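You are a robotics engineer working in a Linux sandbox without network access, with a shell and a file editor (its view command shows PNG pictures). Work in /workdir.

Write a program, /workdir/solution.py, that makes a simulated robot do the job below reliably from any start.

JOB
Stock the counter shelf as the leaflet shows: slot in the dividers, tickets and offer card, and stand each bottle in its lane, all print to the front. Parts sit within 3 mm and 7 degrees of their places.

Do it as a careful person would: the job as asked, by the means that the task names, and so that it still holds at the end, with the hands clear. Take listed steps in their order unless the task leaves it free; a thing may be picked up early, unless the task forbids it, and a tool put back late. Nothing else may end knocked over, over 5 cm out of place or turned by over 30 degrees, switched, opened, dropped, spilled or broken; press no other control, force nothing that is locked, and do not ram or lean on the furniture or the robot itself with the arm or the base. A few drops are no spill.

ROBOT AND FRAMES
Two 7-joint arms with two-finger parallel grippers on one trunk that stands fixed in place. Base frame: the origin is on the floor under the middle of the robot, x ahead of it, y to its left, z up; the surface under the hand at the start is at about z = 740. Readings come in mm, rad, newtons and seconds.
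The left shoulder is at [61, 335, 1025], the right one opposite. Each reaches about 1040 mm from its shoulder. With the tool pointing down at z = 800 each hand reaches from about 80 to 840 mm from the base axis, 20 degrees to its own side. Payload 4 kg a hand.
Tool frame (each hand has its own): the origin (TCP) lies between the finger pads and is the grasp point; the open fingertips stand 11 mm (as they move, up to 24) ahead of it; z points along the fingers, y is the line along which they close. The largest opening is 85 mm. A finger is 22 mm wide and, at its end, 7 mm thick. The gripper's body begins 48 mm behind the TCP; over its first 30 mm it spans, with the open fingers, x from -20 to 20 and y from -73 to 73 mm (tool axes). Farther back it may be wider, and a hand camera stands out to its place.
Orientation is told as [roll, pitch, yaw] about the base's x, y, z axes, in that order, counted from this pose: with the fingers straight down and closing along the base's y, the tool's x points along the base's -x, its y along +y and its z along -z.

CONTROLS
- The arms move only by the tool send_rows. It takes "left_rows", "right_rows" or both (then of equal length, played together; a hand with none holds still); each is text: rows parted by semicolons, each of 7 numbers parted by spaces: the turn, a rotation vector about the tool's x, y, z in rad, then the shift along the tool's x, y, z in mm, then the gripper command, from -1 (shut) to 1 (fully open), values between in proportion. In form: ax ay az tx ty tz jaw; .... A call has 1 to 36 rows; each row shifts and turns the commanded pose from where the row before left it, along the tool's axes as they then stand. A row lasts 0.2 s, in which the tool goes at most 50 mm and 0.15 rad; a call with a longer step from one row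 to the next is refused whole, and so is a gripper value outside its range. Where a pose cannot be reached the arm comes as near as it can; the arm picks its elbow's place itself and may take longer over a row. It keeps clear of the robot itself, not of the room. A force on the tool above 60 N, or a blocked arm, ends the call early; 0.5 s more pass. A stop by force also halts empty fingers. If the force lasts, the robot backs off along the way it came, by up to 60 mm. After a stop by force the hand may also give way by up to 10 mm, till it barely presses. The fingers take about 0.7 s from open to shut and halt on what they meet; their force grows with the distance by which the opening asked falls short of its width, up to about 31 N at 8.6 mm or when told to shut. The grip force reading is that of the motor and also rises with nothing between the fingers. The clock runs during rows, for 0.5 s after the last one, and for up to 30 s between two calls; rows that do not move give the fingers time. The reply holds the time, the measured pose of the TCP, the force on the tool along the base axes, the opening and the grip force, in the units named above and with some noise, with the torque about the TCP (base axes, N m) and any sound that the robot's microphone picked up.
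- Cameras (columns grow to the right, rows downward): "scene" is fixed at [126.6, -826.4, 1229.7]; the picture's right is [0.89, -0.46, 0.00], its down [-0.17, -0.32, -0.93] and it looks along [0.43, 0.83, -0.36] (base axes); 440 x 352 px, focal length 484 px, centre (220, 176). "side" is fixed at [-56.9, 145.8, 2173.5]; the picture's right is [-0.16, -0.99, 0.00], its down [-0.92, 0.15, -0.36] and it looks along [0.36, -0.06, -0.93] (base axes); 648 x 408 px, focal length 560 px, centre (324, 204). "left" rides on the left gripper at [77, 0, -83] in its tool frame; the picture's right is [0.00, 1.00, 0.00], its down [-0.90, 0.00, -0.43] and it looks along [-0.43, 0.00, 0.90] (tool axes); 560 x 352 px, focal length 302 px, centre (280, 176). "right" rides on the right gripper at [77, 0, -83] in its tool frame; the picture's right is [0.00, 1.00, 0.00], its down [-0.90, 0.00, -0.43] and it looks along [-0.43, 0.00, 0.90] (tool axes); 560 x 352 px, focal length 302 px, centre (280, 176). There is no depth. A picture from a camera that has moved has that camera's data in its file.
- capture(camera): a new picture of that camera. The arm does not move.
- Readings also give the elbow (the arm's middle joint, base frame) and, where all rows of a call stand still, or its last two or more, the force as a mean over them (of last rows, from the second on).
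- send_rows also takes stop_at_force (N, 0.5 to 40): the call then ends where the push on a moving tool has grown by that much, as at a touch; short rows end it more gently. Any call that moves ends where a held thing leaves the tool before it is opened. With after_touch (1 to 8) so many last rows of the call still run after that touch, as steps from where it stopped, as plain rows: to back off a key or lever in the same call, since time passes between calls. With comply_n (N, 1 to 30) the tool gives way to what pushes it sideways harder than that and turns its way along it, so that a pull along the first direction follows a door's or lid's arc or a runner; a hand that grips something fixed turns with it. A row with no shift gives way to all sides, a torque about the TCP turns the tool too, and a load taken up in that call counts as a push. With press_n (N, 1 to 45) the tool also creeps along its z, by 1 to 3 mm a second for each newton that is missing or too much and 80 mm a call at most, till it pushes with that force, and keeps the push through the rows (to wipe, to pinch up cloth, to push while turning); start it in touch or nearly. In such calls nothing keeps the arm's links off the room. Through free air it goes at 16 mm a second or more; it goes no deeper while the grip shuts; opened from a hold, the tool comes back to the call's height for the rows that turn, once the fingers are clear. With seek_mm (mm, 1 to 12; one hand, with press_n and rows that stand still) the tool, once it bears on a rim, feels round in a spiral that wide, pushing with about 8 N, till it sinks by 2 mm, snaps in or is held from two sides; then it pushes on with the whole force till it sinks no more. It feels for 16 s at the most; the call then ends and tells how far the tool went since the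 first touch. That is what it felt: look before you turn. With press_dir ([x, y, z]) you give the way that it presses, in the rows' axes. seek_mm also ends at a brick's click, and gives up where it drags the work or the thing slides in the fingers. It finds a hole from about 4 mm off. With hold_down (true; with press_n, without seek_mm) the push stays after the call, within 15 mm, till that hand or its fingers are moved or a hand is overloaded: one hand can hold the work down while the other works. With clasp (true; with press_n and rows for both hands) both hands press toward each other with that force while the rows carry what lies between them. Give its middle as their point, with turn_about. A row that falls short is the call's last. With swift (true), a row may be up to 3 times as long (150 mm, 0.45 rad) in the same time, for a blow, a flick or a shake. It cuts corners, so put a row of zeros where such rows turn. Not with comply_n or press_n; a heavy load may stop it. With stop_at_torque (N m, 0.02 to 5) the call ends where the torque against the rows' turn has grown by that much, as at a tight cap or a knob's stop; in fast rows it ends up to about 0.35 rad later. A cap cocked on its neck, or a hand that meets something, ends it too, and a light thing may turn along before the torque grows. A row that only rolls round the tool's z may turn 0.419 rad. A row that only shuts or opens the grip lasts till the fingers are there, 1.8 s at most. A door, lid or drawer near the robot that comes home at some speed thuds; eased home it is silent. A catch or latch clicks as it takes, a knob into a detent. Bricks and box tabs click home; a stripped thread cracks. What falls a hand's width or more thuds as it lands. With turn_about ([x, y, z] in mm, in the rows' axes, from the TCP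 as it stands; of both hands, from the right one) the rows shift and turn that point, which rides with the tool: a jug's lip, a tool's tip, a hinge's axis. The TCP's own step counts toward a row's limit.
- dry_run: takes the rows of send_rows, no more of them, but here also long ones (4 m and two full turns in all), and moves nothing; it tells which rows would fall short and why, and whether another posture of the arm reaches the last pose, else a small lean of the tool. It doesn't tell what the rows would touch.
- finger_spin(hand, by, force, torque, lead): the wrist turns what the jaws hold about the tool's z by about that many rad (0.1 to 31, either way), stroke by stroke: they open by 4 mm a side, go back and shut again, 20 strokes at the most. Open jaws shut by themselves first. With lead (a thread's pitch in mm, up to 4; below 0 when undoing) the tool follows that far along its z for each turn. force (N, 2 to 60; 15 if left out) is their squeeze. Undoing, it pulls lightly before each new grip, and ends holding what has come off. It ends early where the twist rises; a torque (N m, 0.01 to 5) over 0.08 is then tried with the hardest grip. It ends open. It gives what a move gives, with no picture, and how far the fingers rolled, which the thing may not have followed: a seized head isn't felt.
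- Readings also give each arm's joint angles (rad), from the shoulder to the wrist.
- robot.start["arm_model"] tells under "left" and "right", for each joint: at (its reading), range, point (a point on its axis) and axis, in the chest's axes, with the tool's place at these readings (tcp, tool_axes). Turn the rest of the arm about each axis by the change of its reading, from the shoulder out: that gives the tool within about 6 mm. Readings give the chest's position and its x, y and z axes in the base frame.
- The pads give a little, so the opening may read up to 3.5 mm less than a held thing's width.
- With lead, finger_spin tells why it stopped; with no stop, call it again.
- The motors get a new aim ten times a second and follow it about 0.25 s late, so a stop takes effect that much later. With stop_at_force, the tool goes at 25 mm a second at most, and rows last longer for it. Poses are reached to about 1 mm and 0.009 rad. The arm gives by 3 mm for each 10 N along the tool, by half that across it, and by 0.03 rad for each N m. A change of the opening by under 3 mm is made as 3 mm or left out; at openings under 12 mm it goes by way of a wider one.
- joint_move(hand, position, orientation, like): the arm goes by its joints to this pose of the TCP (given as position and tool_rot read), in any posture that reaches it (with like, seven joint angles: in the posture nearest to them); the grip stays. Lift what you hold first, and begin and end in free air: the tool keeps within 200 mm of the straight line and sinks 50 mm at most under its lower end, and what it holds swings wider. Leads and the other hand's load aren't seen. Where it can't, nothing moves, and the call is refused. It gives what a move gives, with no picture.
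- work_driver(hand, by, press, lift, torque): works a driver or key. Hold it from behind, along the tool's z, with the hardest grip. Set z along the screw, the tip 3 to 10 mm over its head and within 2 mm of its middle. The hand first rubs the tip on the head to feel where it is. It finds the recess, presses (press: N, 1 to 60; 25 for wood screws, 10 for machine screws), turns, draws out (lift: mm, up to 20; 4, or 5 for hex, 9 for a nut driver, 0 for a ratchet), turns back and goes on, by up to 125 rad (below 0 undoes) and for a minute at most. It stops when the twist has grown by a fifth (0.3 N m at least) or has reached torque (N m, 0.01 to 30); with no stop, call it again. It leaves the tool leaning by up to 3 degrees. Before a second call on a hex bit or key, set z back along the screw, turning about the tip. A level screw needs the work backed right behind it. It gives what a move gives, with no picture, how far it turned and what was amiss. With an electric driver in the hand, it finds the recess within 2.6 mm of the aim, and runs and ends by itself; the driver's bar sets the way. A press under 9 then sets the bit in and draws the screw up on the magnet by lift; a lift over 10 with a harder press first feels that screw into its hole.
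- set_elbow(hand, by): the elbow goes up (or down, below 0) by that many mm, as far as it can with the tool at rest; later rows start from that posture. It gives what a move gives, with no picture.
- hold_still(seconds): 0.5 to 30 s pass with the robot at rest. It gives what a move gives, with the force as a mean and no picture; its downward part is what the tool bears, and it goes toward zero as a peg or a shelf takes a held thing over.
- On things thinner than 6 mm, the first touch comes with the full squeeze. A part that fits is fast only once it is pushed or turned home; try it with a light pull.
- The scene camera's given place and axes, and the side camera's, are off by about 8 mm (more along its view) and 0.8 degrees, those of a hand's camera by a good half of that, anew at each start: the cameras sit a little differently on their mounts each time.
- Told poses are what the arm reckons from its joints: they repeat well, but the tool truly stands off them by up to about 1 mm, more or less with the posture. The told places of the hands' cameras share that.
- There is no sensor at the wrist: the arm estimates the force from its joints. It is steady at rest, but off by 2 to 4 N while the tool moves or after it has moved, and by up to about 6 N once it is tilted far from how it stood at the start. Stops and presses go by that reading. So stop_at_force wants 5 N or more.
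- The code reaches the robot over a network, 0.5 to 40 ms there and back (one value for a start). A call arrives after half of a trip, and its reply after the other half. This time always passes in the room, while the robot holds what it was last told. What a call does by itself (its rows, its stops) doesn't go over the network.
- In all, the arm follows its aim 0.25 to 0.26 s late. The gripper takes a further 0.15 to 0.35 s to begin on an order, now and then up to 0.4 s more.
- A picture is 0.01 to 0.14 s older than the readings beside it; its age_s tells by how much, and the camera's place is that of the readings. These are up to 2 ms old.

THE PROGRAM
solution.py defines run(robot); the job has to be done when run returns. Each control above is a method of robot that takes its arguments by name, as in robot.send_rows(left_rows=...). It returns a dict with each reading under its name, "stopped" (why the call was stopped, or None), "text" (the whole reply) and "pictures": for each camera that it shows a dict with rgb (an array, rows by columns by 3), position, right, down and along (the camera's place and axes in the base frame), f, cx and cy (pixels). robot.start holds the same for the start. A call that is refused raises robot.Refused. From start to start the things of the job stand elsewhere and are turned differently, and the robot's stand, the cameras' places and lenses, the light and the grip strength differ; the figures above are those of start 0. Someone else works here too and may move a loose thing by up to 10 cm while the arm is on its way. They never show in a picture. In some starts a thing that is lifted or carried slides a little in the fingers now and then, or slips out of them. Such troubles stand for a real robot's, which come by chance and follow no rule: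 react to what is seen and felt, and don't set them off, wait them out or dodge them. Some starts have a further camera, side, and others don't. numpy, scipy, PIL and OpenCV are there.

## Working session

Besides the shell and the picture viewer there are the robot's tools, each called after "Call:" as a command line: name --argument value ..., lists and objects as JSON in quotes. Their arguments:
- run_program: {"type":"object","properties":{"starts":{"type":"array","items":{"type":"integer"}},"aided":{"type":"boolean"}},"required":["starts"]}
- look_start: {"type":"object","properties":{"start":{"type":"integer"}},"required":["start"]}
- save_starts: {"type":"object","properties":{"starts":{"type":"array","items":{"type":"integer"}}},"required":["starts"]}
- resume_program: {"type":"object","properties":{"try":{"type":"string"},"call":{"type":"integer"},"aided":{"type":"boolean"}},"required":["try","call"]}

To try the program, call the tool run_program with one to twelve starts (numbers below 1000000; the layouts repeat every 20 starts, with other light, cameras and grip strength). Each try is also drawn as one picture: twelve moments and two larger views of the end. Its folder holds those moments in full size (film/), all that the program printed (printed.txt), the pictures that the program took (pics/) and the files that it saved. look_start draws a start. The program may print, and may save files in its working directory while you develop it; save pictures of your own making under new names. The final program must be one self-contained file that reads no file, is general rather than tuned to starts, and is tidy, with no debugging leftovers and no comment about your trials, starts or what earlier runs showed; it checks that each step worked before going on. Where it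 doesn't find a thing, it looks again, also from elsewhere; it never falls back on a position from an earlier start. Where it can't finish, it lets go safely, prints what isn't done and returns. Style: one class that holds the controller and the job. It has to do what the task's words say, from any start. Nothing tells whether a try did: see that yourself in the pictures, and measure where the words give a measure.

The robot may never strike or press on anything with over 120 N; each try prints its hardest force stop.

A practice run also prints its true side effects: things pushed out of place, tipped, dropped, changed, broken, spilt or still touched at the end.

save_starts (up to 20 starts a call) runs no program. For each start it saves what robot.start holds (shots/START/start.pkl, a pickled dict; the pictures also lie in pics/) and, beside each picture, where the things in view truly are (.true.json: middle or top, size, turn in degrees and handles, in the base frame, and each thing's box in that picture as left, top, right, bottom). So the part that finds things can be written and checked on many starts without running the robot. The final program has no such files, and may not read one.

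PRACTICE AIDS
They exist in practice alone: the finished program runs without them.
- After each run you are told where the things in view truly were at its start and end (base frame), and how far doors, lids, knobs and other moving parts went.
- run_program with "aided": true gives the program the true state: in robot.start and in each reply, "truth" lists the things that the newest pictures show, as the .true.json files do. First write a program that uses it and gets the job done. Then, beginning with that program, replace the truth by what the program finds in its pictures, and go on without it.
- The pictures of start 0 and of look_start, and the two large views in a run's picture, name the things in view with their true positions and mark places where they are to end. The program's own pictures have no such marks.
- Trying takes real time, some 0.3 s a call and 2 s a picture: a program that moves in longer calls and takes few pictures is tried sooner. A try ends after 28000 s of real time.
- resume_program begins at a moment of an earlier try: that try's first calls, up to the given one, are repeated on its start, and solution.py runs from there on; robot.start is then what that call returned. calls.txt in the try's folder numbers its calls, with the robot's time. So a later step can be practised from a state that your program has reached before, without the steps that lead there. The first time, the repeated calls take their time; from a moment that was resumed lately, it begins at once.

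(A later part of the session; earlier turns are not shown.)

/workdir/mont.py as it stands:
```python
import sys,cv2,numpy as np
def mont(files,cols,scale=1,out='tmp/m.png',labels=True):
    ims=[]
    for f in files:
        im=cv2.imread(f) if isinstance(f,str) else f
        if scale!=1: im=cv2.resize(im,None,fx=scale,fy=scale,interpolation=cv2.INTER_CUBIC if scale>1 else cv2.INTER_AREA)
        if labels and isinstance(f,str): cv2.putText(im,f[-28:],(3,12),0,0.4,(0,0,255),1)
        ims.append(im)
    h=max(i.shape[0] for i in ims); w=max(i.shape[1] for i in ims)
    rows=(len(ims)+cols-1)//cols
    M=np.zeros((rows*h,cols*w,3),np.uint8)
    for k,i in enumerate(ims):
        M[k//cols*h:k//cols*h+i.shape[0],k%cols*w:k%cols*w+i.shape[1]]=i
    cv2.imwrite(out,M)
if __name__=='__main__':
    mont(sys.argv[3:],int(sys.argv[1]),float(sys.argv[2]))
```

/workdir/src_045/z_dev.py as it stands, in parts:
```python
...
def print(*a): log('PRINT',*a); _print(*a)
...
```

View /workdir/tmp/a045.png

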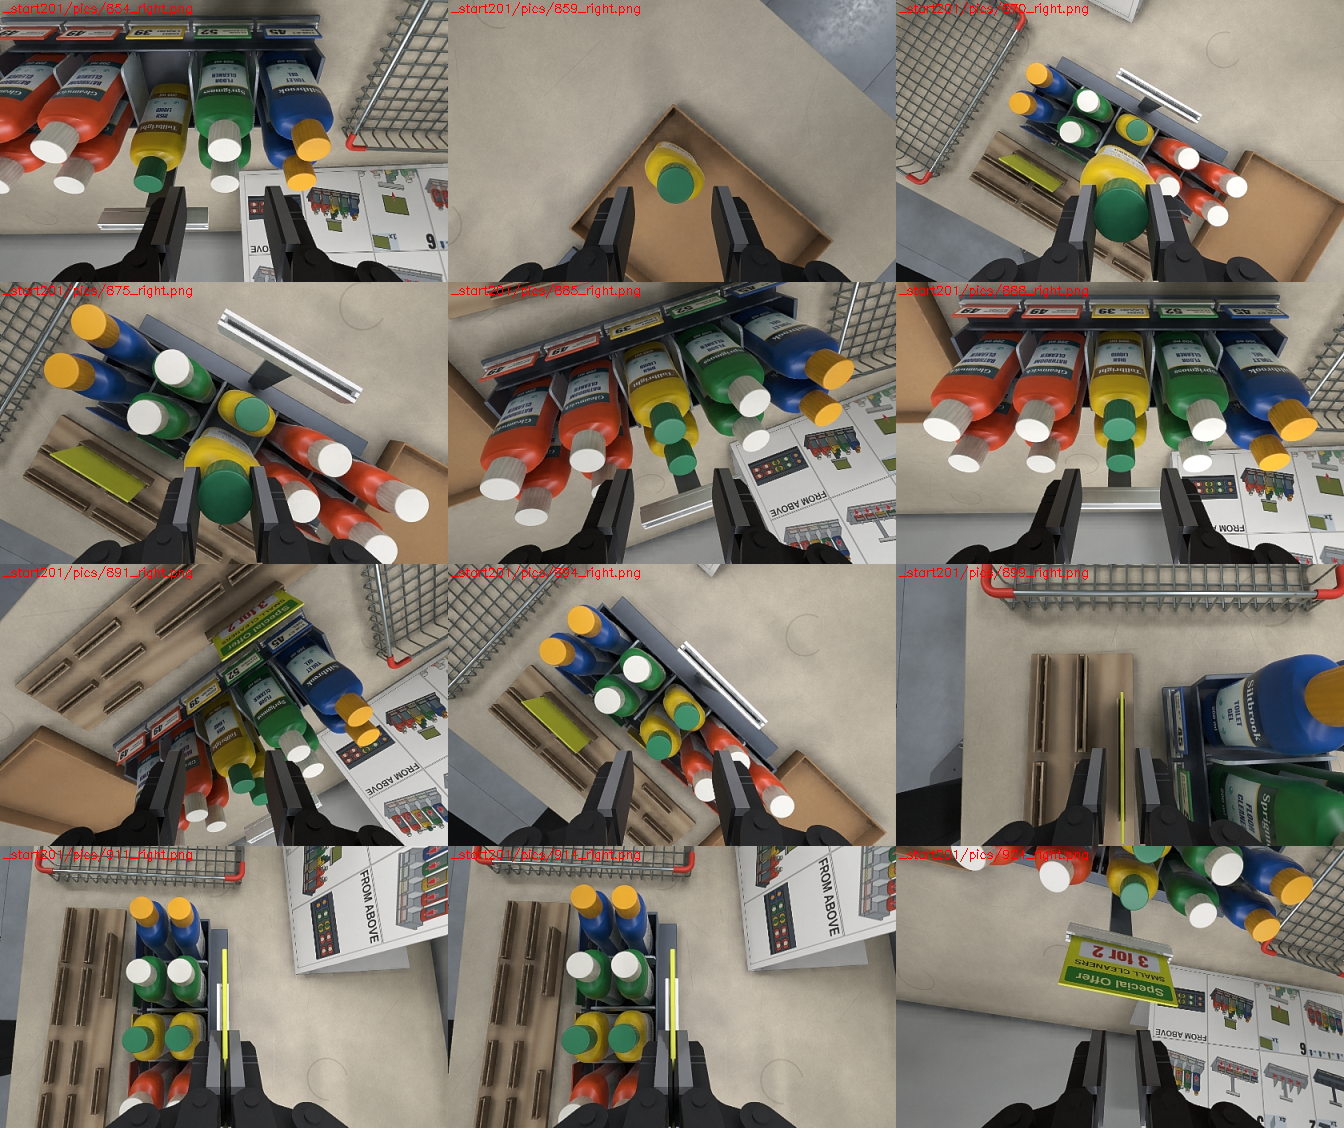

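View /workdir/tmp/b045.png

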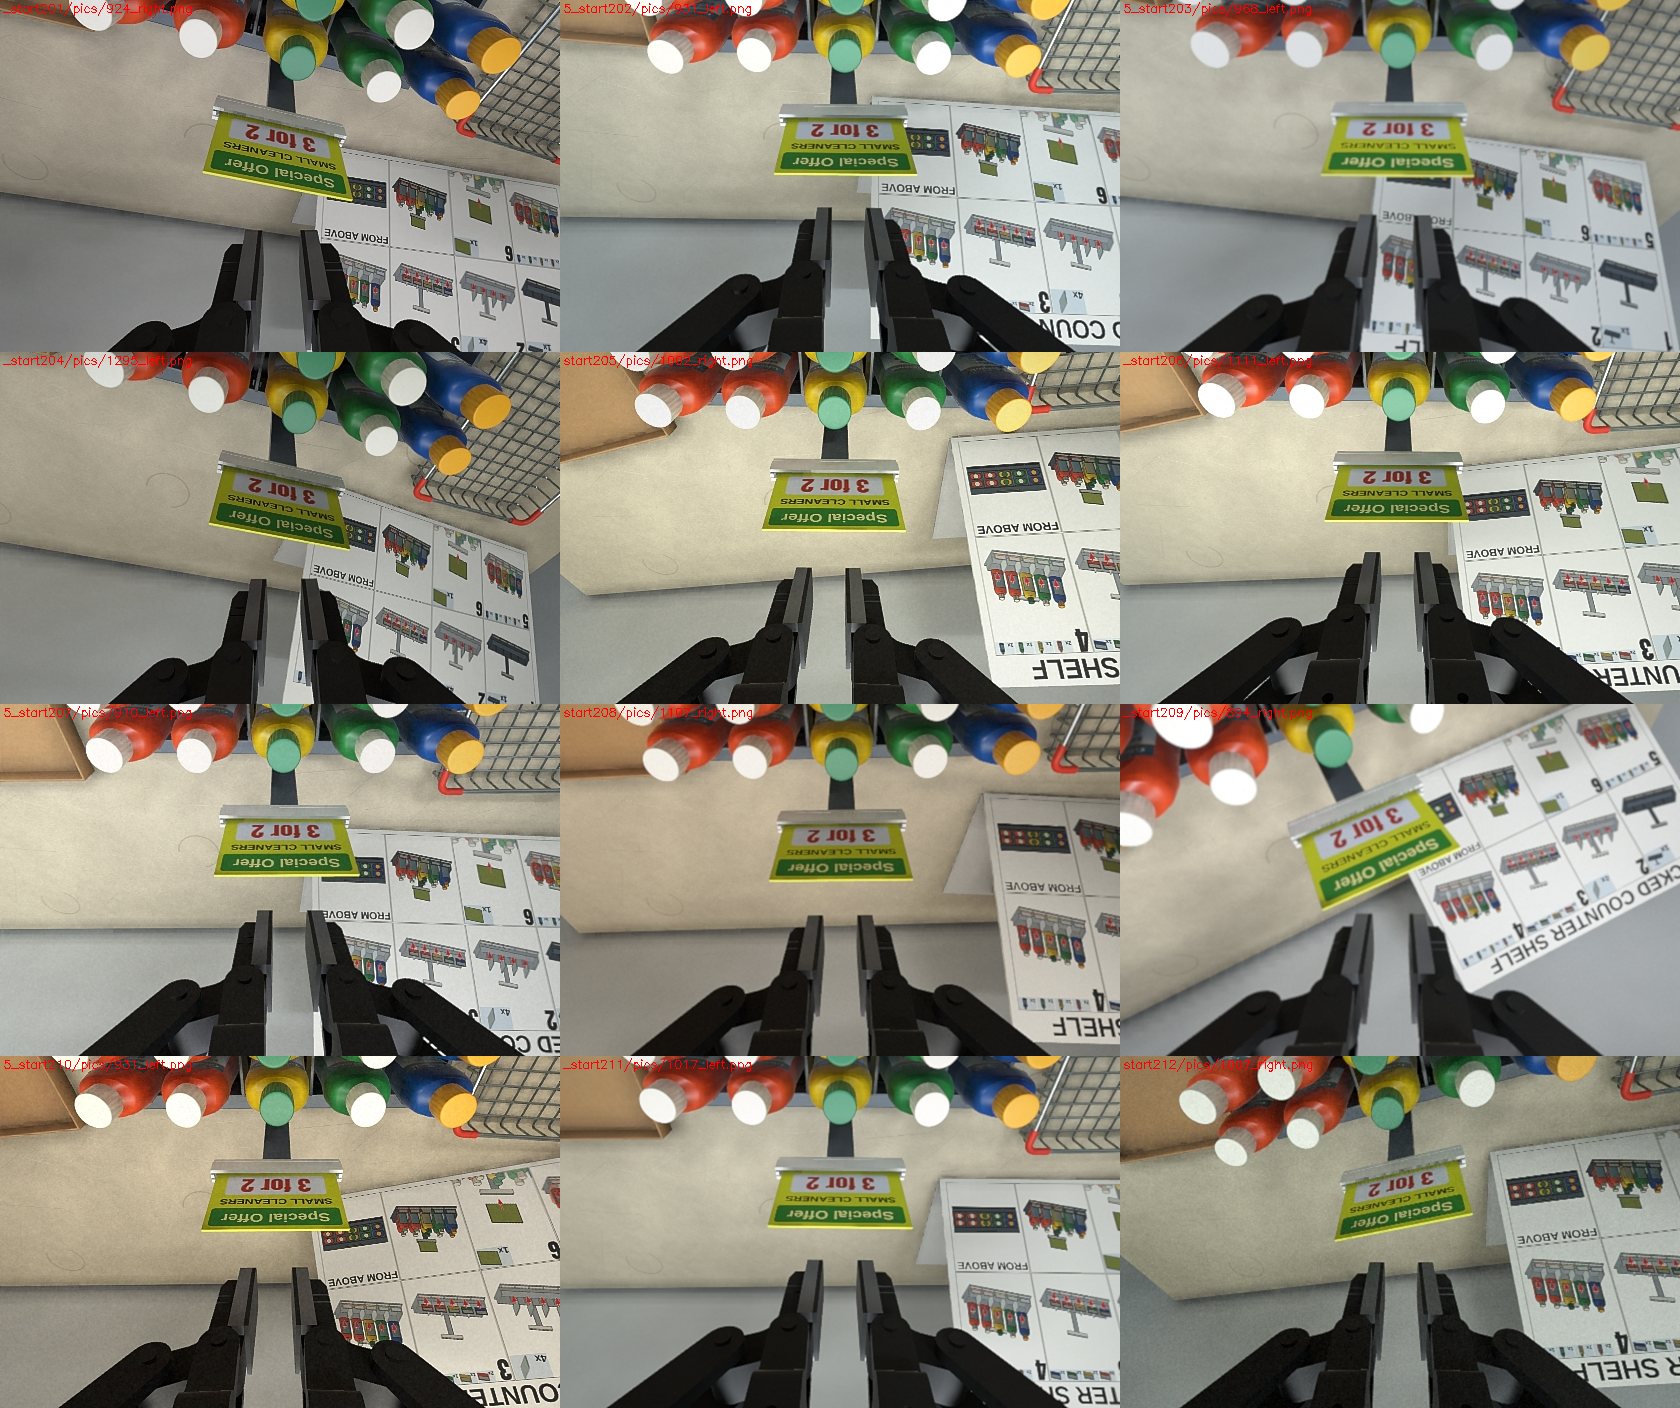

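```bash
cd /workdir && export OMP_NUM_THREADS=1 && cat > /tmp/rows.py <<'E'
import glob,os,cv2,json,sys,numpy as np
sys.path.insert(0,'/workdir'); sys.path.insert(0,'/tmp')
from mont import mont
def run(R,D):
    def pics(s): return sorted([f for f in glob.glob(f'runs/{R}_start{s}/pics/*.png') if 'left' in f or 'right' in f],key=lambda f:int(os.path.basename(f).split('_')[0]))
    F=[];B=[]
    for s,t in D.items():
        c=np.array([float(v) for v in t.split('|')[0].split()]); a=np.radians(c[2]+90)
        X=np.array([np.cos(a),np.sin(a),0]);Y=np.array([-np.sin(a),np.cos(a),0]);O=np.array([c[0],c[1],0])
        cand=[]
        P=pics(s)
        for k,f in enumerate(P):
            j=json.load(open(f[:-3]+'json'))
            p=np.array(j['position']);M=np.array([j['right'],j['down'],j['along']])
            def pr(q):
                v=M@(q-p); return np.array([j['cx']+j['f']*v[0]/v[2],j['cy']+j['f']*v[1]/v[2]]) if v[2]>10 else np.array([-1e3,-1e3])
            if (p-O)@X>-70: continue
            im=cv2.imread(f)
            def col(x,y,z):
                u=pr(O+X*x+Y*y+[0,0,z])
                if not(3<u[0]<556 and 3<u[1]<348): return None
                return im[int(u[1])-2:int(u[1])+3,int(u[0])-2:int(u[0])+3].reshape(-1,3).mean(0)
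            def white(v): return v is not None and v.min()>165 and np.ptp(v)<35
            def red(v): return v is not None and v[2]>1.8*v[1] and v[2]>70
            back=all(white(col(20.6,y,890)) and red(col(8,y,862)) and col(5,y,810) is not None for y in(-68.2,-136.4))
            front=all(white(col(-20.6,y,890)) and red(col(-33,y,862)) and col(-36,y,810) is not None for y in(-68.2,-136.4))
            cand.append((k,back,front,abs((p-O)@Y)))
        fr=[c for c in cand if c[2]]; 
        first=min([c[0] for c in fr]) if fr else 1e9
        bk=[c for c in cand if c[1] and not c[2] and c[0]<first]
        print(s,len(P),[c[0] for c in bk],[c[0] for c in fr])
        def load(k):
            im=cv2.rotate(cv2.imread(P[k]),cv2.ROTATE_180); cv2.putText(im,f'{s} {os.path.basename(P[k])}',(3,14),0,.5,(0,0,255),1); return im
        if fr: F.append(load(max(fr,key=lambda c:c[0]-c[3]/8)[0]))
        if bk: B.append(load(min(bk,key=lambda c:c[3]/8+c[0]*.3)[0]))
    mont(F,3,1,f'tmp/f{R}.png'); mont(B,3,1,f'tmp/k{R}.png')
if __name__=='__main__':
    from m045 import D
    run('045',D)
E
python /tmp/rows.py
```

```text
201 119 [59, 60] [96, 97]
202 118 [63, 64, 79] [90, 91, 107, 110, 111]
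203 126 [58, 59, 69, 74, 79] [90, 91, 104, 106, 111, 112, 115, 116]
204 179 [137] [151, 166, 167, 173]
205 129 [62, 68] [100, 121]
206 142 [83, 84, 88, 89, 105, 106] [117, 118, 134, 135]
207 118 [67, 68, 80, 81, 82, 83] [94, 95, 111, 112]
208 143 [67, 68, 73, 93] [105, 106, 125, 126, 130, 132, 134]
209 113 [58, 73, 74] [90, 105, 106, 107]
210 122 [64, 69, 81, 82, 84] [98, 99, 114, 115]
211 130 [59, 64] [90, 91, 95, 96, 120, 124, 125]
212 129 [86, 88, 94] [116, 121, 122]
```

View /workdir/tmp/f045.png

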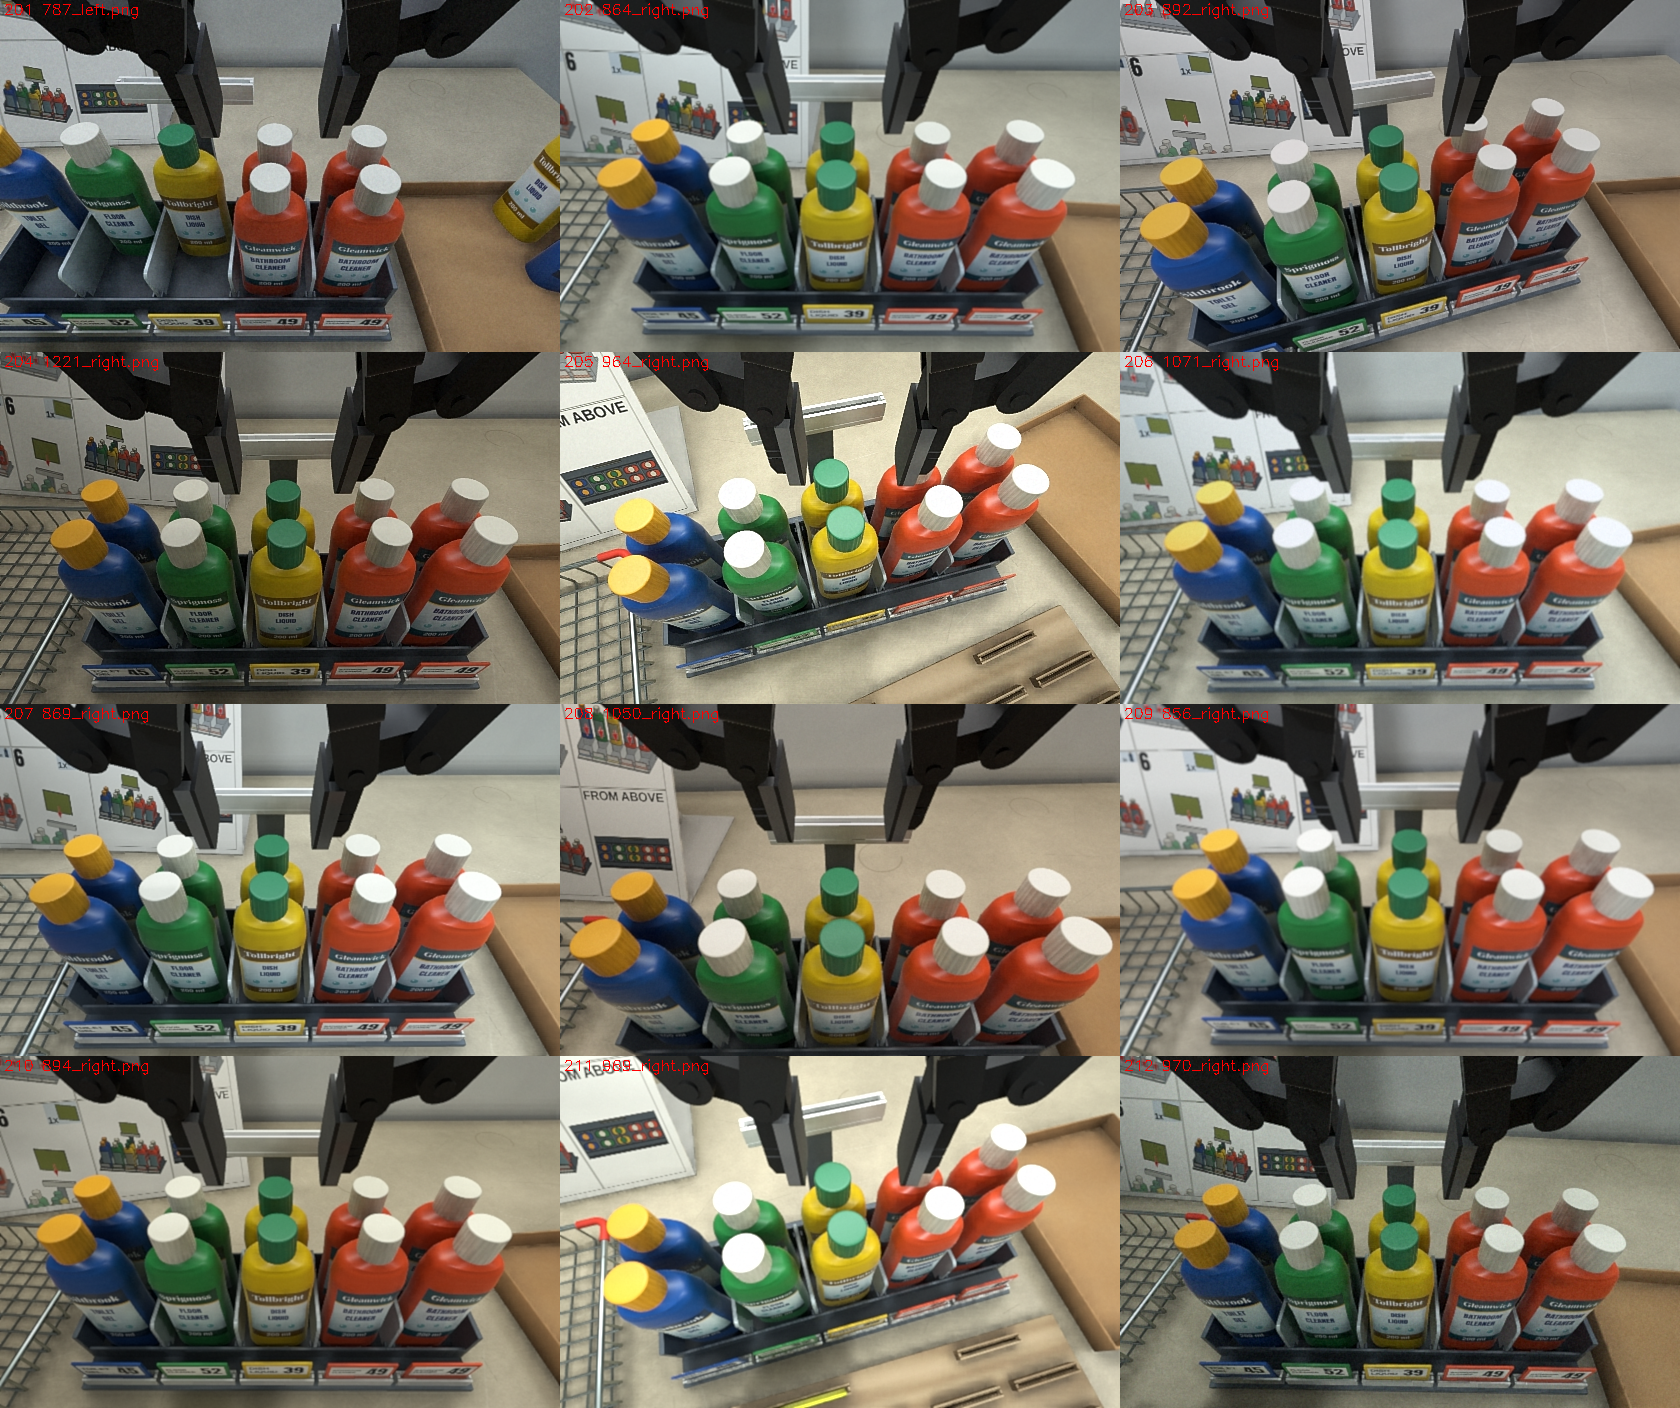

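View /workdir/tmp/k045.png

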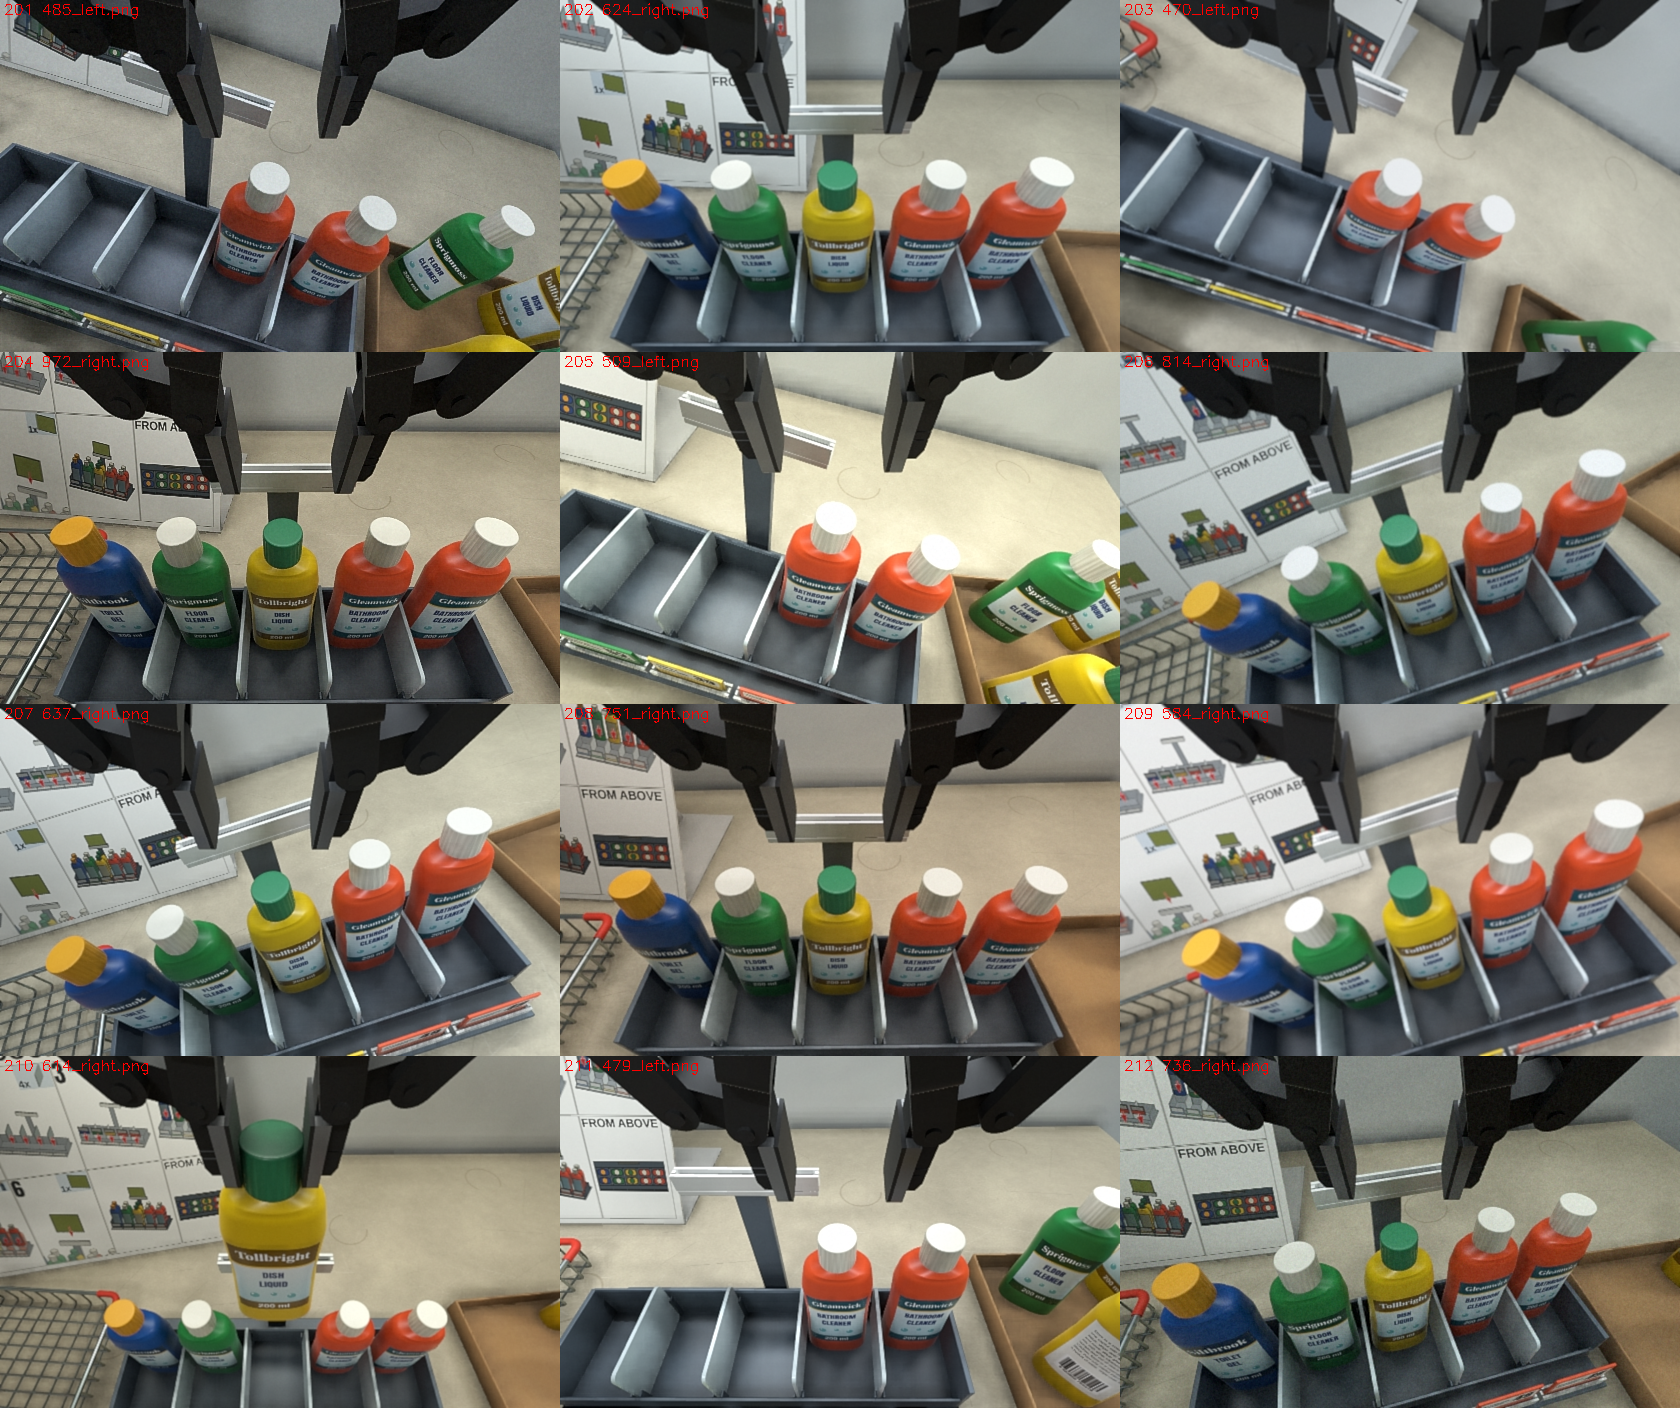

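```bash
cd /workdir && cmp solution.py runs/045_start201/solution.py && echo same && sed -n 555,670p src/d_job.py
```

```text
same
        return None

    def stray(self, part):
        """Whether the part cannot be taken in the usual way."""
        return (part.pose is None or part.kind in PLATES and part.base is None or len(part.misses) > 2
                or any(hand.load is part for hand in self.hands))

    def offset(self, step):
        """The middle of the step's part as it was last seen, counted from where it belongs."""
        return inv(self.where(step) @ middle_of(step.kind)) @ self.where(step.part) @ middle_of(step.kind)

    def seated(self, step, latitude):
        return np.less(apart(self.offset(step), np.eye(4)), np.multiply((1.8, 3.3 * DEG), 1 + latitude)).all()

    def inspect(self, step):
        """Whether the step's part is seen in its place from close by. A bottle's place shows from above, its turn from aslant."""
        part = step.part
        for turn in (0, np.pi, .8, -.8):
            if part.pose is None or apart(self.where(part), self.where(step))[0] > 20:
                break
            if part.kind in PLATES:
                return self.stands_in(step.hand, part, step)
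            self.attach(part, self.shelf)
            if self.follow_part(part, step.hand, [self.face(step.hand, part, turn, lean) for lean in (-.3, .3)]):
                offset, limits = self.offset(step), np.array([(3, 3, 0), 3.5 * DEG * UP])
                step.errors.append(np.clip([offset[:3, 3], turn_of(offset)], -limits, limits) - self.bias(step))
                return self.seated(step, .05 * min(len(step.errors), 6))
        return False

    def suits(self, part, step):
        return (part.kind, part.colour) == (step.kind, step.colour) and not any(other.done and other.part is part for other in self.steps)

    def advance(self, step, attempt):
        """Moves one part toward the step's place, or looks for what is lacking to do so. Returns whether the step is done."""
        parts = [part for part in self.things if self.suits(part, step)]
        strays = sorted(filter(self.stray, parts), key=lambda part: part.base is None)
        move = None if strays else self.next_move(step, parts)
        if move is None:
            part = (strays or parts)[0]
            if self.regain(part, step, attempt):
                self.deliver(part.base, step)
        elif step.kind == "bottle" and move.part.proof < .04 and attempt < 4:
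            self.follow_part(move.part, move.grip.hand, [self.face(move.grip.hand, move.part, attempt * np.pi)])
        else:
            self.pick(move.part, move.grip)
            self.deliver(move.grip.hand, move.seat)
        return step.done

    def persist(self, action, *arguments):
        """Repeats the action, which is told the number of its attempt, till it reports success."""
        for attempt in range(16):
            try:
                if action(*arguments, attempt):
                    return
            except (RuntimeError, self.robot.Refused) as setback:
                print("Setback:", setback)
        raise TimeoutError("there were too many setbacks")

    def review(self, attempt):
        """Looks over the bottles on the shelf; the steps of those that have been disturbed count as not done."""
        steps = [step for step in self.steps if step.kind == "bottle"]
        hand = steps[-1 - attempt].hand
        views = self.views_of(hand, self.shelf.pose[:2, 3])
        if not self.follow(self.shelf, hand, *views):
            return False
        for step in steps:
            if not (self.measure(step.part, views, resting(step.pose, 2, .05, .03)) and self.seated(step, .3)):
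                step.done = self.inspect(step)
        return True

    def leaflet(self):
        """The steps in their order. The lying bottles lead each row, as standing ones would be in the hand's way."""
        def step(kind, colour, x, y, floor=FLOOR, turn=0.):
            pose = frame((x, y, floor + KINDS[kind].drop), turn * UP)
            return Record(kind=kind, colour=colour, base=self.shelf, pose=pose, part=None, hand=None, done=False, errors=[])

        return ([step("divider", None, 0, (1.5 - k) * PITCH, turn=np.pi / 2) for k in range(4)]
                + [step("ticket", LANES[k], RAIL, (2 - k) * PITCH) for k in range(5)]
                + [step("bottle", LANES[k], x, (2 - k) * PITCH) for x in (ROW, -ROW) for k in (4, 3, 0, 1, 2)]
                + [step("card", None, POST, 0, 161)])

    def withdraw(self, hand):
        """Takes the hand clear. What it still holds is lowered on a free spot beside the shelf till it bears, and let go."""
        self.park(hand)
        if hand.load is not None:
            heights, points = self.relief(10, -300), self.bulk(hand)
            spots = [frame((*self.beside(hand), self.table), turn_of(hand.pose)) for _ in range(40)]
            spot = max(spots, key=lambda spot: self.above(heights, apply(spot, points)).sum())
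            self.travel(hand, self.aloft(spot, points))
            self.play(hand, between(hand.pose, spot, 7), stop_at_force=6)
            self.let_go(hand)
            self.park(hand)

    def complete(self, steps):
        """Does the steps in their order, and again those that have been undone meanwhile."""
        while due := [step for step in steps if not step.done]:
            self.persist(self.advance, due[0])

    def work(self):
        try:
            self.persist(self.survey)
            self.complete(self.steps[:-1])
            self.persist(self.review)
            self.complete(self.steps)
        except TimeoutError as reason:
            undone = [f"{step.colour or ''} {step.kind}".strip() for step in self.steps if not step.done]
            print(f"Stopped, as {reason}. Not done: {', '.join(undone)}.")
        for hand in sorted(self.hands, key=lambda hand: hand.load is not None):
            with suppress(RuntimeError):
                self.withdraw(hand)


def run(robot):
    Stocker(robot).work()
```

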